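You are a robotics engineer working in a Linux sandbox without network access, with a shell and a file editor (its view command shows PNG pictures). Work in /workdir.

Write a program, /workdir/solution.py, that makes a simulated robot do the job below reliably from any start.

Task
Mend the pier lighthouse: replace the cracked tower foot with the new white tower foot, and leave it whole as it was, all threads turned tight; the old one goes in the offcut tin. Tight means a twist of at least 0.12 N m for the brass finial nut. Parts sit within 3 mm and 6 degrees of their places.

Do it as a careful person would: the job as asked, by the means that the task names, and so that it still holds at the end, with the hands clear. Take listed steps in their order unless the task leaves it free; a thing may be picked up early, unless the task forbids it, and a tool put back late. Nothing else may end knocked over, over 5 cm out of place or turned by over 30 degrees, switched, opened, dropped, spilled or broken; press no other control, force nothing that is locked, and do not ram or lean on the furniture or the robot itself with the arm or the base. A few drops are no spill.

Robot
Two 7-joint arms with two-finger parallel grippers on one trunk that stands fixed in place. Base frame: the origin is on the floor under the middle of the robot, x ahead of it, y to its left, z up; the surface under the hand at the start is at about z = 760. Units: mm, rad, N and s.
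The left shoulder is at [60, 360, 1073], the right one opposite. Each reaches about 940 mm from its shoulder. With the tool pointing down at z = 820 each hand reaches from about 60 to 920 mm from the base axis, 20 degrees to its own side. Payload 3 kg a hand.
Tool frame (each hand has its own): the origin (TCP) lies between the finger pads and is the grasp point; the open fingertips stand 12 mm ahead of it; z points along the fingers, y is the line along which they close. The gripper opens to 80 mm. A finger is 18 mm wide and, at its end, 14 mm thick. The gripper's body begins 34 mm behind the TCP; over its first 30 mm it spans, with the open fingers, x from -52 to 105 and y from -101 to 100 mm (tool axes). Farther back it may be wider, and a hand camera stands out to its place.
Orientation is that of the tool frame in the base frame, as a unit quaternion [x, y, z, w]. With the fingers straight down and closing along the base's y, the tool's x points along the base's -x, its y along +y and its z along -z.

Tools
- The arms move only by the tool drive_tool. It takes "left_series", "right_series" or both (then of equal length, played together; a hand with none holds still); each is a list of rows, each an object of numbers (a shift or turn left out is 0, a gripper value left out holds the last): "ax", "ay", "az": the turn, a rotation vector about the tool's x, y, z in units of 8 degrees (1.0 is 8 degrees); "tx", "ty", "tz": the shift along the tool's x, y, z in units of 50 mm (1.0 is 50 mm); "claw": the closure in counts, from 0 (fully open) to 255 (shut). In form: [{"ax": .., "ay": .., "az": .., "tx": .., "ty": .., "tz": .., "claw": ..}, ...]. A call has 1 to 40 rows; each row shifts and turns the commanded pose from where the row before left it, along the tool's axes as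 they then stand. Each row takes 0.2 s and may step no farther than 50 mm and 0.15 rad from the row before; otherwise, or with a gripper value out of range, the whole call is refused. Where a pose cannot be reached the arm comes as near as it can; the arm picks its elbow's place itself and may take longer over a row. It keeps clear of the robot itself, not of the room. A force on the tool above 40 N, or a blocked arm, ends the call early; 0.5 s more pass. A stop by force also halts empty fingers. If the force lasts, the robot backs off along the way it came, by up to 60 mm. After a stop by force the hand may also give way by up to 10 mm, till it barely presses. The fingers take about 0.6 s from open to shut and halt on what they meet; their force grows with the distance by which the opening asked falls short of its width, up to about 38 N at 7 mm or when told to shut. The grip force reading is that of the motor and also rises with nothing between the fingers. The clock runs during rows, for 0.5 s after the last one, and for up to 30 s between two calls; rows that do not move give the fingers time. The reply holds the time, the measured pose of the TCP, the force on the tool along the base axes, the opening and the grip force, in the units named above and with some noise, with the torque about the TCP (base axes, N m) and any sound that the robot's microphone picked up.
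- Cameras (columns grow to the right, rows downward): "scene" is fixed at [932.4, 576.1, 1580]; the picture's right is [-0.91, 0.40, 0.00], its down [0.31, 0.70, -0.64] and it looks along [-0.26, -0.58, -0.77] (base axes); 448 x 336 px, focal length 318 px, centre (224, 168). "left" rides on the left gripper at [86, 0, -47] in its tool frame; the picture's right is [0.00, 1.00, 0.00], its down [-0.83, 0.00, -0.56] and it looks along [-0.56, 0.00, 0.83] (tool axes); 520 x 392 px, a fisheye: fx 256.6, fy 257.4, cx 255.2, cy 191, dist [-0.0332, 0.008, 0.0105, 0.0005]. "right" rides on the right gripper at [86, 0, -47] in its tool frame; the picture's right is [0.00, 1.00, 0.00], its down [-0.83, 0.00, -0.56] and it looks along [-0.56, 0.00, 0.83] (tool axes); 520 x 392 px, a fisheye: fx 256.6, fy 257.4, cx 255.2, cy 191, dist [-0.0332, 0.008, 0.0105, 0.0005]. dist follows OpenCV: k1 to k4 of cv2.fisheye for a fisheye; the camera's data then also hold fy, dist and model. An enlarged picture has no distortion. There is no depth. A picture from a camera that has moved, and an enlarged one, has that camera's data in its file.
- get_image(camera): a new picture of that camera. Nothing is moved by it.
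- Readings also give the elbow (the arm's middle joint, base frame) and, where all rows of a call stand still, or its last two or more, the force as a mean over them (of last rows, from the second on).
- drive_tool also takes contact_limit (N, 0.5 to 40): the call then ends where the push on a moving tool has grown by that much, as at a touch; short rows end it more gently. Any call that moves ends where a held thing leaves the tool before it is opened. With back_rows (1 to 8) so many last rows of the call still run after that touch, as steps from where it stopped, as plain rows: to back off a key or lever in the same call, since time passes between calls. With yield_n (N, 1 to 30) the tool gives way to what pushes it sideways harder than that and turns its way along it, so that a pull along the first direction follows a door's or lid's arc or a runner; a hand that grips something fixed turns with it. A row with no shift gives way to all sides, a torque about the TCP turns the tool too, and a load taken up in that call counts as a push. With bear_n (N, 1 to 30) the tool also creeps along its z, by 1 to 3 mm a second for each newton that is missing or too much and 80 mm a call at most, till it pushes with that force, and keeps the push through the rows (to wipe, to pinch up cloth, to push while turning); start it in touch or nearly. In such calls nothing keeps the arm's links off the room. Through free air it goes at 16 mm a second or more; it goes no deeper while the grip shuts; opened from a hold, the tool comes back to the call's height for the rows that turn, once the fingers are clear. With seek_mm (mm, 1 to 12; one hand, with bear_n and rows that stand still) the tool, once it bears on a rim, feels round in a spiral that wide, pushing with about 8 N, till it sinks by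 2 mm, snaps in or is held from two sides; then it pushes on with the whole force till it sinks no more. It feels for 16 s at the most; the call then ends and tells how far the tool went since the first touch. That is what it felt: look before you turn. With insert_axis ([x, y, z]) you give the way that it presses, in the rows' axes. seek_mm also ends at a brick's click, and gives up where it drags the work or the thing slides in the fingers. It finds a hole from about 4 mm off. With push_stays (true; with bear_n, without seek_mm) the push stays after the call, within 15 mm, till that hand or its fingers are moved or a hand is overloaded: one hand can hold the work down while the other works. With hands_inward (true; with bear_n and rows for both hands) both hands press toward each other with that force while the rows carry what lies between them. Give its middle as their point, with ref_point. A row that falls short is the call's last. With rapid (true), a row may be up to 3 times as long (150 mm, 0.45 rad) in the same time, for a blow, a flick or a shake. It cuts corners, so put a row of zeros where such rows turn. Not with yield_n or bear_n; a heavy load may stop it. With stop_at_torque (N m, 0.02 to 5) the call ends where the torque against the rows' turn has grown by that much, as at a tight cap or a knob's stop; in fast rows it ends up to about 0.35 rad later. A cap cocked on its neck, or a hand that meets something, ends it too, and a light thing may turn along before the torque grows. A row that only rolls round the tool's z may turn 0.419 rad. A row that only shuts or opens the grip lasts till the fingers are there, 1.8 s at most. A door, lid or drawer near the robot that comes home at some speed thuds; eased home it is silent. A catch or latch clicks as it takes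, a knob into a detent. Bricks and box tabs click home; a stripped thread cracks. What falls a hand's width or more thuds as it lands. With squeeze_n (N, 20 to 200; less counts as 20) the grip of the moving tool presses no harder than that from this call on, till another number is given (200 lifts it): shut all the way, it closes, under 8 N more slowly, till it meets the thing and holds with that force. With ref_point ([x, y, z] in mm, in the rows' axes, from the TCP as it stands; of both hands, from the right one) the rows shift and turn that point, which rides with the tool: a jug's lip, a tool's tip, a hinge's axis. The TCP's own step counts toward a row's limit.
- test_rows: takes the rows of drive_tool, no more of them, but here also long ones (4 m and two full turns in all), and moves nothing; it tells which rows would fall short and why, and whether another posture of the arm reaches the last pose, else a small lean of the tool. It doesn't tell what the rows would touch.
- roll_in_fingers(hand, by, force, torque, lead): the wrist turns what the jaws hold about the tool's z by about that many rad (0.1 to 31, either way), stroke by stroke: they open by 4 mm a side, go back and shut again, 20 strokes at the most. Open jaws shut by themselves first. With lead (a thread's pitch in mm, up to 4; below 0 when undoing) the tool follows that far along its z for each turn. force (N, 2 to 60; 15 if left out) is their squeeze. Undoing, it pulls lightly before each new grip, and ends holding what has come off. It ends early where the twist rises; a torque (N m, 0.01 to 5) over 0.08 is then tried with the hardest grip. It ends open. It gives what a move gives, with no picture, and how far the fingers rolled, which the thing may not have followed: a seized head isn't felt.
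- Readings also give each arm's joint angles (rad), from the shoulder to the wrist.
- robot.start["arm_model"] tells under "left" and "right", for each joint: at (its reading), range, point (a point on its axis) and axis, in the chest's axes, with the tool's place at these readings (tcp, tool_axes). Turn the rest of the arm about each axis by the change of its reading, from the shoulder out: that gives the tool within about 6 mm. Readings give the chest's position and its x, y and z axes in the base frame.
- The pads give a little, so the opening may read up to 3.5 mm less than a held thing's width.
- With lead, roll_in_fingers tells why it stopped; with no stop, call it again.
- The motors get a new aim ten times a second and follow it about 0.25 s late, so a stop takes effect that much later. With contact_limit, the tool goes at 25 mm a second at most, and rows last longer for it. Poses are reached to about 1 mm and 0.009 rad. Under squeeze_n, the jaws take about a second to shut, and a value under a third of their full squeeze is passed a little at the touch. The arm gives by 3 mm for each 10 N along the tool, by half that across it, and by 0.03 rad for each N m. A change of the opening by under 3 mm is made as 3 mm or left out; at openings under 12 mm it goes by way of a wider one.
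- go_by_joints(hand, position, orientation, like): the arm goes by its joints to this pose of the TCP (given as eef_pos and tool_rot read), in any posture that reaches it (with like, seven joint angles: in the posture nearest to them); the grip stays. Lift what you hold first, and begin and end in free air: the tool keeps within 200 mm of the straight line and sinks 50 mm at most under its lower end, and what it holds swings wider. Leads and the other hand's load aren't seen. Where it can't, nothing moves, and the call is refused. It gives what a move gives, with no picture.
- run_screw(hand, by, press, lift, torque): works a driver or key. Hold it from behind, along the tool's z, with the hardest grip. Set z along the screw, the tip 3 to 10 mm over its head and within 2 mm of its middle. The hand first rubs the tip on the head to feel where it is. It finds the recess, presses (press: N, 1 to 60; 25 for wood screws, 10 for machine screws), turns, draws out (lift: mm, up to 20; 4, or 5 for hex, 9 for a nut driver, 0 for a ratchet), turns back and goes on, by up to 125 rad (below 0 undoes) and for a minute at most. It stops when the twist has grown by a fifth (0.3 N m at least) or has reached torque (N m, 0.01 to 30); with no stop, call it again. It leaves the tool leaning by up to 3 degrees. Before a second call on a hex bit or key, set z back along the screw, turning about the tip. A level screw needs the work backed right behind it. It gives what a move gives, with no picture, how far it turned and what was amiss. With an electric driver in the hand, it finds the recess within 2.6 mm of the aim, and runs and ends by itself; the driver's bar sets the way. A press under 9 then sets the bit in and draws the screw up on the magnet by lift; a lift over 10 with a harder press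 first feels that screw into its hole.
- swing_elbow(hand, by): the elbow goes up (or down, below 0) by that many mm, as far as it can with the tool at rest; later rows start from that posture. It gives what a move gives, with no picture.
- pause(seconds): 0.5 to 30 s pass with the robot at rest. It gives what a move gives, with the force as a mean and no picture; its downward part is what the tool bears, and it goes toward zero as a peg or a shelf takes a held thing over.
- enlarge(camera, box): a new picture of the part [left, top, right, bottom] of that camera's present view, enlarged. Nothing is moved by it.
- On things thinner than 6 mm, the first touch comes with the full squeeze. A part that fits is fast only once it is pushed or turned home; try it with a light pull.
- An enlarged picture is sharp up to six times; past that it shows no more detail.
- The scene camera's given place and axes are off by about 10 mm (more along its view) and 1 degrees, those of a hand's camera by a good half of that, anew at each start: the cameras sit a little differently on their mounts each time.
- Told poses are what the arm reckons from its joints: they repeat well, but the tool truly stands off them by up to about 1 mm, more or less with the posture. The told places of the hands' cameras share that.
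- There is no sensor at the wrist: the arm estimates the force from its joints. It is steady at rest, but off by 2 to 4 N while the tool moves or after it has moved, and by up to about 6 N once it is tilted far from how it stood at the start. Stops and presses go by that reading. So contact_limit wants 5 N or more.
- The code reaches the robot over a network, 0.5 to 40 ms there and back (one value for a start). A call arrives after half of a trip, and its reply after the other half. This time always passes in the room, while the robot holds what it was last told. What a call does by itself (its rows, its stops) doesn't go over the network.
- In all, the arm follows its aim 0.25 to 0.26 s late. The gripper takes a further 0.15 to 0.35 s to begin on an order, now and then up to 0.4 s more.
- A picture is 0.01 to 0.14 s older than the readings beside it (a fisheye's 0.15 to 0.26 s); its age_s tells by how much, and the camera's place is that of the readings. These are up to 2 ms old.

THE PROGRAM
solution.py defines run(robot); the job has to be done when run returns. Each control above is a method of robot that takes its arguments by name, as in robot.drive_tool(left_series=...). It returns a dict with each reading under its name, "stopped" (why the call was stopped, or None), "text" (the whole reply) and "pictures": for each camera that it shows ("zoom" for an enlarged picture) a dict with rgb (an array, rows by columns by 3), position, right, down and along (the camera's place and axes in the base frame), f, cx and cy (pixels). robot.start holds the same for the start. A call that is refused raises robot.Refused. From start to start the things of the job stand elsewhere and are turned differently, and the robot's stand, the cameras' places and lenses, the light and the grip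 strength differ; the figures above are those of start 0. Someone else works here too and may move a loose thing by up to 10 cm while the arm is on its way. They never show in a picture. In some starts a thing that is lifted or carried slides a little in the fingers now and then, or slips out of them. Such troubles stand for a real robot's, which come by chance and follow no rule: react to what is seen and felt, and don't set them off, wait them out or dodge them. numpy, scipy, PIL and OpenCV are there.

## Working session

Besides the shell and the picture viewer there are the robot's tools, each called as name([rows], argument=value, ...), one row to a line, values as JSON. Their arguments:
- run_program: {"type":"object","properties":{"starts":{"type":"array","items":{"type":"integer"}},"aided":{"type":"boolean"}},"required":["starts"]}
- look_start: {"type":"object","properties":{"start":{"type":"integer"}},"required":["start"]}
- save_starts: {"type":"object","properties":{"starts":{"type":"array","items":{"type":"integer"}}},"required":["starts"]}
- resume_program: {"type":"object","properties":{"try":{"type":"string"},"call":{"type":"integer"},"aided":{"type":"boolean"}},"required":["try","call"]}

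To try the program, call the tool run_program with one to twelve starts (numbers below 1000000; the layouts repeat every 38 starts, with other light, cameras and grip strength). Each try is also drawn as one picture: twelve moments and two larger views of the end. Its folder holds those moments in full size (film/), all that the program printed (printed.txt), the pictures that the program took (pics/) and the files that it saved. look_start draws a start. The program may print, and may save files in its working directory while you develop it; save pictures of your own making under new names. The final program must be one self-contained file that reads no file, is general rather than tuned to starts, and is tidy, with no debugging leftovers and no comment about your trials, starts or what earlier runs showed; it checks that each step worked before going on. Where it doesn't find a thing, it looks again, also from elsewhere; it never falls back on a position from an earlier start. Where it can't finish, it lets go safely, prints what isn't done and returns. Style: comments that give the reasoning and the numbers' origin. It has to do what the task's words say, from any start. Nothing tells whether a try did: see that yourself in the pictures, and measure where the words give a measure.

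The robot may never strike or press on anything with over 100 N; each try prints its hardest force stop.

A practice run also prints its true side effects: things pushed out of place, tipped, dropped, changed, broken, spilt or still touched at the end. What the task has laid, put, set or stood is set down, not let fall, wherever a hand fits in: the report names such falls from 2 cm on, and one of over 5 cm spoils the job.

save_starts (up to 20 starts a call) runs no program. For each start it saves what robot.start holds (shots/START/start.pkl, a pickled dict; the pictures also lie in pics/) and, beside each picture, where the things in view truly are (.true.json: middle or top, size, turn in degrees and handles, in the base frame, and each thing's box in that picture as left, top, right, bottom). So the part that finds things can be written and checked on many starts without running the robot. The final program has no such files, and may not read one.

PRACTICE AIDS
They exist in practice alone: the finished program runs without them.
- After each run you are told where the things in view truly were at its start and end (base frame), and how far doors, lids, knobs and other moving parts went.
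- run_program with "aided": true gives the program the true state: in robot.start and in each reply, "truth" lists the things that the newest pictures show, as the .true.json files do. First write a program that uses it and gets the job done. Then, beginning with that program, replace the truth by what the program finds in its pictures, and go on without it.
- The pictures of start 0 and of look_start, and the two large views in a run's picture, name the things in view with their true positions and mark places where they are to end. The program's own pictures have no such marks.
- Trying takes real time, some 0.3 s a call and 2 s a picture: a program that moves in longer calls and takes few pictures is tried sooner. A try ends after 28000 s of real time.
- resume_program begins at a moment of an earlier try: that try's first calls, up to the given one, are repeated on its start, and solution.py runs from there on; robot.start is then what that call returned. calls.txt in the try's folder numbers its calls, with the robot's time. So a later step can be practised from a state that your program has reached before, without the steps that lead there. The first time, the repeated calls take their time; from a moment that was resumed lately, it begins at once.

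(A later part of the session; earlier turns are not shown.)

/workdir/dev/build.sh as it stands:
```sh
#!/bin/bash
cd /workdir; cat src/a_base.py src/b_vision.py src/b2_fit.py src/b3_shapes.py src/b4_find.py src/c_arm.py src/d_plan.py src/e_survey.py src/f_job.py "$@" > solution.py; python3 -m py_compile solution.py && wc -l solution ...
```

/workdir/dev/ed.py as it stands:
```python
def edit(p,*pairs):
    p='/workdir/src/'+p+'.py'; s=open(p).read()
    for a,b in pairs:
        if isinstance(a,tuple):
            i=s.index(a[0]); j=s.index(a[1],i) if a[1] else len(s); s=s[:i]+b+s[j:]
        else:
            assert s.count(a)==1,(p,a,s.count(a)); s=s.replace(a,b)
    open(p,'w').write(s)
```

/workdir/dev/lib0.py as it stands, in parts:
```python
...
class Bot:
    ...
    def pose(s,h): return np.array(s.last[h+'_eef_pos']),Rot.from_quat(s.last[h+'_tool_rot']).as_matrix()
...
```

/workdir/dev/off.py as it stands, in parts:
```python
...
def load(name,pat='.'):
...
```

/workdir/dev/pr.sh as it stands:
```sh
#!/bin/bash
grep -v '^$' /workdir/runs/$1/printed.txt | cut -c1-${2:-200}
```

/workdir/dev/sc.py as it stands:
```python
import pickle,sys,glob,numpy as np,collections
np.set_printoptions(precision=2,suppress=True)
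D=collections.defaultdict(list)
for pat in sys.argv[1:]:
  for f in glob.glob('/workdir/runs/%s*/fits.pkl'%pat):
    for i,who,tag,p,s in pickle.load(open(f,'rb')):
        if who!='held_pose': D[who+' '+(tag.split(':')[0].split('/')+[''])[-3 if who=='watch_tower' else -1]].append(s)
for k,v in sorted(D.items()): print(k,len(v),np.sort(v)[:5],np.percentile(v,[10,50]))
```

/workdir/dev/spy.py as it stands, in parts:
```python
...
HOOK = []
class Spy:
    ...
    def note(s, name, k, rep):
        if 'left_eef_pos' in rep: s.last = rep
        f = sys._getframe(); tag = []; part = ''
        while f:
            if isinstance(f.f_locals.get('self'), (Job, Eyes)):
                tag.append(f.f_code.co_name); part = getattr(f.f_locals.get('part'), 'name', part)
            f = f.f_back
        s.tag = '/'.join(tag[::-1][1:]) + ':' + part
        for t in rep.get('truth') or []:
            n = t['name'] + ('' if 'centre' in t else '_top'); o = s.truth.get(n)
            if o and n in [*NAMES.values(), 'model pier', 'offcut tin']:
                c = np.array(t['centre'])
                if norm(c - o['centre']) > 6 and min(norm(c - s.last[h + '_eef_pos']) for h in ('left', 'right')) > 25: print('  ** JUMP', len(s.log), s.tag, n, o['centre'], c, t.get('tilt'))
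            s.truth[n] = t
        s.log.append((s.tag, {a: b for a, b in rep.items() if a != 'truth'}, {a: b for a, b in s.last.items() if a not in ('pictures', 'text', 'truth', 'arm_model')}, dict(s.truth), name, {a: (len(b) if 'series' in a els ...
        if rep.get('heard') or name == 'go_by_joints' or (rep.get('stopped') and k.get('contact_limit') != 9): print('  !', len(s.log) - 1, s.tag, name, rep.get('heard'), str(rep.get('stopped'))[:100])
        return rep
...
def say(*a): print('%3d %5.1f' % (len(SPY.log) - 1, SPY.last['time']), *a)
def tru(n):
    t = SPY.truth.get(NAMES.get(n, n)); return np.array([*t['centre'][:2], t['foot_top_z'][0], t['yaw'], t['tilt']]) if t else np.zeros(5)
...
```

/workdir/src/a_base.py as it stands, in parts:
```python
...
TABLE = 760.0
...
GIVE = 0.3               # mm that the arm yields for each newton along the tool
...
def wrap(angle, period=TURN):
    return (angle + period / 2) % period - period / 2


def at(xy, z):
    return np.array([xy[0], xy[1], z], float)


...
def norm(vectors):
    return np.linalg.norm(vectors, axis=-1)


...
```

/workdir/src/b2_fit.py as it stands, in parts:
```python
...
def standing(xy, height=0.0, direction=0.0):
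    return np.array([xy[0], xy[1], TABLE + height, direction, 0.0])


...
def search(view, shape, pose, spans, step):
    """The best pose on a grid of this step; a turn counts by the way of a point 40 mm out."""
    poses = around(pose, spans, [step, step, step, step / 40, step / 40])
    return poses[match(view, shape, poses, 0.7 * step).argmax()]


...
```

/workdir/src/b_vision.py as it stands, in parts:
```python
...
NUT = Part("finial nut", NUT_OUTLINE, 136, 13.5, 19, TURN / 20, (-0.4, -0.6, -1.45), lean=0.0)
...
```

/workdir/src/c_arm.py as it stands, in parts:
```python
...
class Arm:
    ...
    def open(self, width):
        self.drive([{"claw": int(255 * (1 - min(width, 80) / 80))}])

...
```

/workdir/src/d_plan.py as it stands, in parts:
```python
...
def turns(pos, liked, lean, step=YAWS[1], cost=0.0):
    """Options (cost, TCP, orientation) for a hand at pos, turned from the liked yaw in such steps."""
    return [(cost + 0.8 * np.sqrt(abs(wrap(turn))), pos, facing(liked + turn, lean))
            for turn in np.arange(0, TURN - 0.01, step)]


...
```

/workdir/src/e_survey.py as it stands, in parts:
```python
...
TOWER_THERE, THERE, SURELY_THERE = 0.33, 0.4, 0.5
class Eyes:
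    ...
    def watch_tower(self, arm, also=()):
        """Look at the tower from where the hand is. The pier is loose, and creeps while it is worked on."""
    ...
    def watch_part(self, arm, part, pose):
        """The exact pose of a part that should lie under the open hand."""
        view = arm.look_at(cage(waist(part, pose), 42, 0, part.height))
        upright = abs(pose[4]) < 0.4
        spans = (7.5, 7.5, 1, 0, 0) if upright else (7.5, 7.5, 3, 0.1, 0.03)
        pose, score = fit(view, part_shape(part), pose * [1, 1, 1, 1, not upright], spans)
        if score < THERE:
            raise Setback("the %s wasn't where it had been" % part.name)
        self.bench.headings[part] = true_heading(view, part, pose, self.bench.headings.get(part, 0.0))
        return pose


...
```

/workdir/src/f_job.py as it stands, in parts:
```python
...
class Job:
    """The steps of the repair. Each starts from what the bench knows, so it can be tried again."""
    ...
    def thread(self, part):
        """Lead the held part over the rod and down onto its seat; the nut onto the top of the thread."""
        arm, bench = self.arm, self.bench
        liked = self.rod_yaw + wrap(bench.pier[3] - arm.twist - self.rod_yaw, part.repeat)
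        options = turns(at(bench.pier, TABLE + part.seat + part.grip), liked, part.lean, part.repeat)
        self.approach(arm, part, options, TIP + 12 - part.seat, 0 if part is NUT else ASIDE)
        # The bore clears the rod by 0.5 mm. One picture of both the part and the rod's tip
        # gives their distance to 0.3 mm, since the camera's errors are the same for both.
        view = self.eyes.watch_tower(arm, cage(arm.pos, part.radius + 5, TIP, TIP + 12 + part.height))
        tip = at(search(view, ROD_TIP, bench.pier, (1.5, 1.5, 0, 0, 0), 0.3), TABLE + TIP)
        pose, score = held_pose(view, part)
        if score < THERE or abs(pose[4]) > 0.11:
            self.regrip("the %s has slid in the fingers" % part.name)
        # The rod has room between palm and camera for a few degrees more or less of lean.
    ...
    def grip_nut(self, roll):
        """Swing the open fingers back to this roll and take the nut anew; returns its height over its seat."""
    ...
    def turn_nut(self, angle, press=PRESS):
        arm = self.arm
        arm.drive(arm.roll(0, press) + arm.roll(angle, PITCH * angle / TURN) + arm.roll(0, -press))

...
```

```bash
cd /workdir/dev && python3 - <<'E'
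from ed import edit
edit('e_survey',('standing(pose, 0, pose[3]), top, enough) if raw','standing(pose, 0, pose[3]), top) if raw'),
('def calibrate_on(self, view, shape, pose, top, enough):','def calibrate_on(self, view, shape, pose, top):'),
('''        if score < enough:
            arm.mount''','''        if score < TOWER_THERE:
            arm.mount'''))
E
for s in 100 101 102 107; do echo == $s; ./pr.sh 019_start$s 150 | grep -v ' at \|^The light'; done; python3 sc.py 019_start10
```

```text
== 100
 10  19.9   fit find_oblong [617. -72. 750. -33.   0.] 0.50
 28  41.1 calibrated right [-6.72  4.42 -7.24  0.34 -0.81 -0.17] [613.63 -81.13 760.   -32.66   0.  ]
 37  55.4   fit find_oblong [ 701. -560.  760.  -96.    0.] 0.76
 45  63.4   fit find_part [628.  21. 760.  -6.  -0.] 0.77
 45  63.4 found new foot [628.  21. 760.  -6.  -0.] [628.  22. 760. -71.   0.]
 45  63.4 survey [ 0.63 -0.13  0.    0.34  0.  ] [0.55 0.39 0.   0.22 0.  ]
(0.1 0) (0.0 0) (0.8 0) (1.5 1) (2.0 2) (2.6 2) (3.2 3) (3.9 4) (4.6 4) (4.5 5) (4.8 5) 136 186.8   fit unscrew [615. -81. 760. -32.   0.] 0.52
260 385.3   fit discard [ 699. -560.  760.  -96.    0.] 0.87
290 431.6 held new foot [-1.57 -0.08 -0.53] tilt -0.1 (0) score 0.79
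300 446.8 ON new foot [  1.   0.   0. 181.   0.] mod 1 pier [615. -81. 760. -32.   0.]
  ** JUMP 305 put_on/take/pick/grasp/approach:red tower top red tower top [460.0, 40.0, 775.0] [472. 123. 775.] 0
307 457.7   fit watch_part [454.  49. 759.   0.   0.] 0.05
Trying again: the red tower top wasn't where it had been.
316 466.7   fit find_oblong [605. -82. 760. -12.   0.] 0.13
318 468.0   fit find_oblong [615. -81. 760. -32.   0.] 0.51
326 475.0   fit find_part [473. 124. 759.   2.   0.] 0.82
326 475.0 found red tower top [473. 124. 759.   2.   0.] [472. 123. 760. -31.   0.]
342 498.4 held red tower top [ 0.17  0.02 -0.58] tilt 0.2 (0) score 0.85
352 511.5 ON red tower top [  1.   0.   0. -13.   0.] mod 2 pier [615. -81. 760. -32.   0.]
369 534.7 held gallery [-0.68  0.01  0.43] tilt -0.2 (1) score 0.73
379 546.9 ON gallery [0. 0. 0. 1. 0.] mod 1 pier [615. -81. 760. -32.   0.]
396 569.2 held lantern [-0.33 -0.3   0.77] tilt -1.2 (0) score 0.64
406 580.6 ON lantern [0. 0. 0. 2. 0.] mod 2 pier [615. -81. 760. -32.   0.]
423 604.1 held roof [ 0.28 -0.03  0.09] tilt 0.2 (1) score 0.66
433 614.5 ON roof [0. 0. 0. 1. 0.] mod 1 pier [615. -81. 760. -32.   0.]
450 637.8 held finial nut [-0.57  0.07  1.33] tilt 0.6 (1) score 0.63
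(4.6 5) (3.9 4) (3.3 3) (2.7 3) (1.9 2) (1.5 1) (0.8 1) (0.1 0) (0.0 0) 638 808.2 ON finial nut [ 0.  0.  0. -6.  0.] mod -6 pier [614. -81. 760. -41.
641 812.5 cpu 62.099918484
== 101
 10  21.8   fit find_oblong [ 413. -190.  778.   52.    0.] 0.50
 28  42.1 calibrated right [ 2.41  3.16 23.64 -1.21  0.2  -0.06] [ 432.31 -186.99  760.     52.58    0.  ]
 37  56.2   fit find_oblong [ 649. -621.  760.  -96.    0.] 0.65
 45  64.4   fit find_part [581. -97. 760.  -9.  -0.] 0.77
 45  64.4 found new foot [581. -97. 760.  -9.  -0.] [ 581.  -99.  760. -116.    0.]
 45  64.4 survey [  0.31   0.01   0.   180.58   0.  ] [ -0.76 -11.39   0.     0.28   0.  ]
(0.0 0) (0.0 0) (0.5 0) (1.5 1) (2.2 2) (2.7 2) (3.1 3) (3.6 4) (4.5 4) (4.5 5) (4.7 5) (4.7 5) 143 200.7   fit unscrew [ 438. -190.  760.   56.    0.
267 394.1   fit discard [ 648. -620.  760.  -96.    0.] 0.66
292 431.4 held new foot [ 0.41 -0.17 -1.59] tilt 0.5 (0) score 0.84
302 446.5 ON new foot [1. 0. 0. 0. 0.] mod 0 pier [ 437. -188.  760.   57.    0.]
319 470.7 held red tower top [ 0.88  0.02 -0.1 ] tilt 0.4 (0) score 0.90
329 484.1 ON red tower top [ 0. -1.  0. 59.  0.] mod -1 pier [ 437. -188.  760.   57.    0.]
346 507.9 held gallery [ 0.33  0.11 -0.81] tilt 0.3 (0) score 0.69
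356 519.9 ON gallery [ 1.  0.  0. 22.  0.] mod -0 pier [ 437. -188.  760.   57.    0.]
373 544.2 held lantern [ 0.23  0.12 -1.26] tilt 0.1 (0) score 0.80
383 555.5 ON lantern [ 0.  0.  0. -1.  0.] mod -1 pier [ 437. -188.  760.   57.    0.]
400 580.0 held roof [-0.04 -0.07 -0.96] tilt 0.4 (0) score 0.77
410 590.4 ON roof [ 1.  0.  0. 60.  0.] mod 0 pier [ 438. -188.  760.   57.    0.]
427 614.1 held finial nut [-0.87  0.17 -0.61] tilt -1.5 (0) score 0.59
(5.0 5) (4.5 4) (3.7 3) (3.2 3) (2.4 2) (2.0 1) (1.5 1) (0.5 0) 540 744.5 ON finial nut [  0.   0.   0. -20.   0.] mod -2 pier [ 436. -192.  760.   47
543 748.1 cpu 50.427218628
== 102
 10  20.9   fit find_oblong [ 666. -141.  755.  -49.    0.] 0.50
 28  41.4 calibrated right [ 1.05  0.63 -2.36  0.11 -0.14 -1.52] [ 662.5  -140.69  760.    -48.03    0.  ]
 37  55.6   fit find_oblong [ 601. -609.  760.  -95.    0.] 0.82
 45  64.9   fit find_part [533. -14. 761.  -7.  -0.] 0.74
 45  64.9 found new foot [533. -14. 761.  -7.  -0.] [534. -14. 760. -83.   0.]
 45  64.9 survey [-0.5   1.31  0.   -0.03  0.  ] [0.54 1.44 0.   0.63 0.  ]
(0.1 0) (-0.1 0) (0.6 0) (1.4 1) (1.9 2) (2.1 2) (3.3 3) (3.8 4) (4.4 4) (4.8 5) (4.4 5) 136 189.0   fit unscrew [ 662. -140.  761.  -48.    0.] 0.57
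260 380.9   fit discard [ 601. -609.  760.  -96.    0.] 0.91
285 417.8 held new foot [ 0.93 -0.15 -1.42] tilt 0.4 (0) score 0.83
295 432.8 ON new foot [0. 0. 0. 1. 0.] mod 1 pier [ 662. -140.  760.  -49.    0.]
312 455.9 held red tower top [ 0.82 -0.22 -0.54] tilt 0.5 (0) score 0.91
322 468.8 ON red tower top [1. 0. 0. 1. 0.] mod 1 pier [ 663. -141.  760.  -49.    0.]
339 493.3 held gallery [-0.21  0.   -0.  ] tilt -0.7 (0) score 0.77
349 505.4 ON gallery [1. 1. 0. 1. 0.] mod 1 pier [ 662. -140.  760.  -48.    0.]
366 527.5 held lantern [ 0.15 -0.07 -0.48] tilt -1.3 (1) score 0.63
376 538.6 ON lantern [1. 1. 0. 0. 0.] mod 0 pier [ 662. -140.  760.  -49.    0.]
393 561.3 held roof [-0.08 -0.18  0.42] tilt -0.6 (0) score 0.74
403 571.6 ON roof [1. 0. 0. 0. 0.] mod 0 pier [ 663. -140.  760.  -48.    0.]
420 594.9 held finial nut [-1.4  -0.14  0.61] tilt -0.8 (1) score 0.71
(5.3 5) (4.6 4) (4.1 3) (3.4 3) (2.7 2) (2.2 1) (1.4 1) (0.7 0) 530 720.6 ON finial nut [0. 0. 0. 6. 0.] mod 6 pier [ 660. -138.  760.  -53.    0.]
533 725.6 cpu 50.705618854
== 107
 10  22.0   fit find_oblong [ 463. -144.  758.  -48.    0.] 0.53
 28  42.2 calibrated right [-6.15 -2.37 -4.18  0.77  0.91 -0.37] [ 455.67 -147.94  760.    -48.09    0.  ]
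 37  57.6   fit find_oblong [ 601. -651.  760.  -95.    0.] 0.62
 45  65.7   fit find_part [530. -58. 760. -17.  -0.] 0.81
 45  65.7 found new foot [530. -58. 760. -17.  -0.] [ 531.  -59.  760. -100.    0.]
 45  65.7 survey [-1.33  0.06  0.    0.91  0.  ] [0.69 8.76 0.   0.72 0.  ]
(0.2 0) (0.2 0) (0.6 0) (1.4 1) (2.1 2) (2.8 2) (3.2 3) (3.8 4) (4.6 4) (4.9 5) (4.8 5) 136 187.5   fit unscrew [ 456. -148.  760.  -48.    0.] 0.60
260 374.9   fit discard [ 601. -659.  760.  -95.    0.] 0.80
285 411.6 held new foot [ 0.75 -0.22 -0.19] tilt 0.5 (0) score 0.88
295 426.1 ON new foot [   0.    0.    0. -120.    0.] mod -0 pier [ 456. -147.  760.  -49.    0.]
312 451.6 held red tower top [ 0.53 -0.06 -0.59] tilt 0.6 (0) score 0.95
322 464.6 ON red tower top [ -1.   0.   0. -47.   0.] mod -2 pier [ 456. -147.  760.  -48.    0.]
339 487.4 held gallery [ 1.35 -0.16 -0.25] tilt -0.5 (0) score 0.79
349 499.0 ON gallery [ -1.   0.   0. -24.   0.] mod -2 pier [ 456. -147.  760.  -48.    0.]
366 520.1 held lantern [ 0.35 -0.22 -0.31] tilt -0.9 (1) score 0.67
376 531.3 ON lantern [ 0. -1.  0.  2.  0.] mod 2 pier [ 457. -147.  760.  -48.    0.]
393 555.1 held roof [ 0.03 -0.15 -0.33] tilt -0.3 (0) score 0.75
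403 565.2 ON roof [ 0. -1.  0.  0.  0.] mod 0 pier [ 456. -148.  760.  -48.    0.]
420 589.4 held finial nut [-1.91 -0.11  2.94] tilt -0.4 (0) score 0.63
(4.8 5) (4.7 4) (4.3 3) (3.7 3) (2.6 2) (2.0 1) (1.4 1) (1.0 0) 535 717.4 ON finial nut [ 0.  0.  0. 17.  0.] mod -1 pier [ 454. -147.  760.  -55.    
538 721.2 cpu 51.174198073
discard  4 [0.66 0.8  0.87 0.91] [0.7  0.84]
find_oblong  10 [0.13 0.5  0.5  0.5  0.51] [0.46 0.52]
find_part  5 [0.74 0.77 0.77 0.81 0.82] [0.75 0.77]
height_on_rod  106 [0.5  0.51 0.52 0.53 0.53] [0.54 0.63]
unscrew  4 [0.52 0.56 0.57 0.6 ] [0.53 0.57]
watch_part  49 [0.05 0.6  0.62 0.64 0.64] [0.65 0.82]
watch_tower grip_nut 78 [0.46 0.47 0.47 0.47 0.48] [0.52 0.56]
watch_tower lift_off 24 [0.49 0.54 0.55 0.55 0.57] [0.55 0.61]
watch_tower loosen 4 [0.54 0.55 0.59 0.61] [0.54 0.57]
watch_tower put_on 20 [0.5  0.51 0.52 0.53 0.55] [0.52 0.6 ]
watch_tower thread 28 [0.51 0.52 0.52 0.52 0.53] [0.52 0.59]
watch_tower tighten 89 [0.49 0.5  0.5  0.5  0.51] [0.52 0.56]
```

```bash
cd /workdir/dev && python3 - <<'E'
from ed import edit
edit('f_job',('''        liked = self.rod_yaw + wrap(bench.pier[3] - arm.twist - self.rod_yaw, part.repeat)
        options = turns(at(bench.pier, TABLE + part.seat + part.grip), liked, part.lean, part.repeat)
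''','''        liked = bench.pier[3] - arm.twist
        options = turns(at(bench.pier, TABLE + part.seat + part.grip), liked, part.lean, part.repeat)
'''))
edit('e_survey',('self.bench.headings.get(part, 0.0))','self.bench.headings.get(part, self.bench.pier[3]))'))
import json,glob
L={}
for s in range(38):
    for f in glob.glob('/workdir/shots/%d/pics/*.true.json'%s):
        d=json.load(open(f)); d=d if isinstance(d,list) else d.get('things',d)
        for t in d:
            if t['name']=='model pier' and 'centre' in t: L[s]=t['centre'][:2]
print(L)
open('layouts.py','w').write('\nLAYOUTS = %r\n'%L)
E
cat > fault.py <<'E'

import re
def layout(): return min(LAYOUTS, key=lambda k: norm(np.array(SPY.log[0][3]['model pier']['centre'][:2]) - LAYOUTS[k]))
COUNT = {}
def inject(s, name, k):
    if name != 'drive_tool': return
    for pat, nth in FAULTS.get(layout(), ()):
        if re.search(pat, s.tag):
            COUNT[pat] = COUNT.get(pat, 0) + 1
            if COUNT[pat] == nth:
                key = [a for a in k if 'series' in a][0]; say('DROP', s.tag, s.last[key[:-6] + 'eef_pos'])
                s.r.drive_tool(**{key: [{'claw': 40}]}); s.r.drive_tool(**{key: [{'claw': 255}]})
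HOOK.append(inject)
def probe(job):
    for n in (0, 2, 4, 7, 10, 14, 21):
        job.grip_nut(0); h, t = job.bench.pier[3], tru(NUT)[3] - tru('model pier')[3]
        job.turn_nut(-0.1, n * GIVE); job.eyes.watch_tower(job.arm)
        say('probe', n, 'pier turned %.2f' % (job.bench.pier[3] - h), 'nut', tru(NUT)[3] - tru('model pier')[3] - t)
        if job.bench.pier[3] - h < 0.03: break
_steps = Job.steps
def steps(s):
    L = _steps(s); P = [('probe', lambda: probe(s), None)]
    return L[:1] + P + L[1:-1] + P + L[-1:] if layout() in PROBE else L
Job.steps = steps
E
cat > f1.py <<'E'

FAULTS = {1: [('take_off/park/approach:finial', 2)], 2: [('take_off/park/approach:roof', 2)], 3: [('take_off/park/approach:lantern', 2)], 4: [('thread/approach:red', 3)], 5: [('thread/approach:gallery', 3)], 6: [('thread/approach:new', 1), ('thread/approach:lantern', 3)]}
PROBE = (0, 7)
E
cd ..; dev/build.sh dev/spy.py dev/layouts.py dev/fault.py dev/f1.py; python3 - <<'E'
import pickle
L=pickle.load(open('/workdir/runs/019_start102/log.pkl','rb'))
for i in list(range(137,150))+list(range(278,286)): print(i,L[i][0],L[i][4],L[i][2]['right_eef_pos'])
E
```

```text
{0: [761.0, -169.0], 1: [693.0, -62.0], 2: [436.0, -154.0], 3: [473.0, -147.0], 4: [587.0, -53.0], 5: [410.0, -58.0], 6: [698.0, -73.0], 7: [440.0, -113.0], 8: [569.0, -85.0], 9: [613.0, -117.0], 10: [393.0, -199.0], 11: [617.0, -77.0], 12: [437.0, -134.0], 13: [479.0, -100.0], 14: [410.0, -158.0], 15: [457.0, -146.0], 16: [442.0, 52.0], 17: [787.0, -186.0], 18: [641.0, -89.0], 19: [473.0, -31.0], 20: [700.0, -59.0], 21: [416.0, -113.0], 22: [541.0, -105.0], 23: [474.0, -55.0], 24: [613.0, -81.0], 25: [432.0, -187.0], 26: [663.0, -142.0], 27: [362.0, -174.0], 28: [475.0, -74.0], 29: [497.0, -17.0], 30: [473.0, -74.0], 31: [457.0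, -148.0], 32: [501.0, -91.0], 33: [593.0, -66.0], 34: [512.0, -88.0], 35: [383.0, -166.0], 36: [407.0, -75.0], 37: [801.0, -138.0]}
1381 solution.py
137 take_off/take/lift_off:finial nut drive_tool [661.8, -140.4, 920.4]
138 take_off/take/lift_off:finial nut drive_tool [662.1, -140.8, 933.7]
139 take_off/park/approach:finial nut drive_tool [661.5, -140.9, 969.4]
140 take_off/park/approach:finial nut test_rows [661.5, -140.9, 969.4]
141 take_off/park/approach:finial nut drive_tool [699.9, -0.3, 969.9]
142 take_off/park/approach:finial nut drive_tool [699.5, 1.3, 799.3]
143 take_off/park/set_down:finial nut drive_tool [701.2, 0.6, 773.8]
144 take_off/park/set_down:finial nut drive_tool [701.2, 0.7, 775.5]
145 take_off/park/set_down:finial nut drive_tool [700.5, -0.3, 773.4]
146 take_off/park/set_down:finial nut drive_tool [700.5, -0.2, 773.4]
147 take_off/park/set_down:finial nut drive_tool [700.4, 0.3, 818.0]
148 take_off/park/set_down/watch_part:finial nut drive_tool [700.4, 0.6, 818.1]
149 take_off/park/set_down/watch_part:finial nut enlarge [700.4, 0.6, 818.1]
278 put_on/take/pick/grasp:new foot drive_tool [534.1, -13.2, 789.5]
279 put_on/take/pick/grasp:new foot drive_tool [534.1, -13.3, 789.3]
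280 put_on/thread/approach:new foot drive_tool [532.6, -13.3, 969.9]
281 put_on/thread/approach:new foot test_rows [532.6, -13.3, 969.9]
282 put_on/thread/approach:new foot drive_tool [687.8, -162.1, 969.8]
283 put_on/thread/approach:new foot drive_tool [688.0, -161.0, 946.6]
284 put_on/thread/watch_tower:new foot drive_tool [687.7, -161.0, 947.0]
285 put_on/thread/watch_tower:new foot enlarge [687.7, -161.0, 947.0]
```

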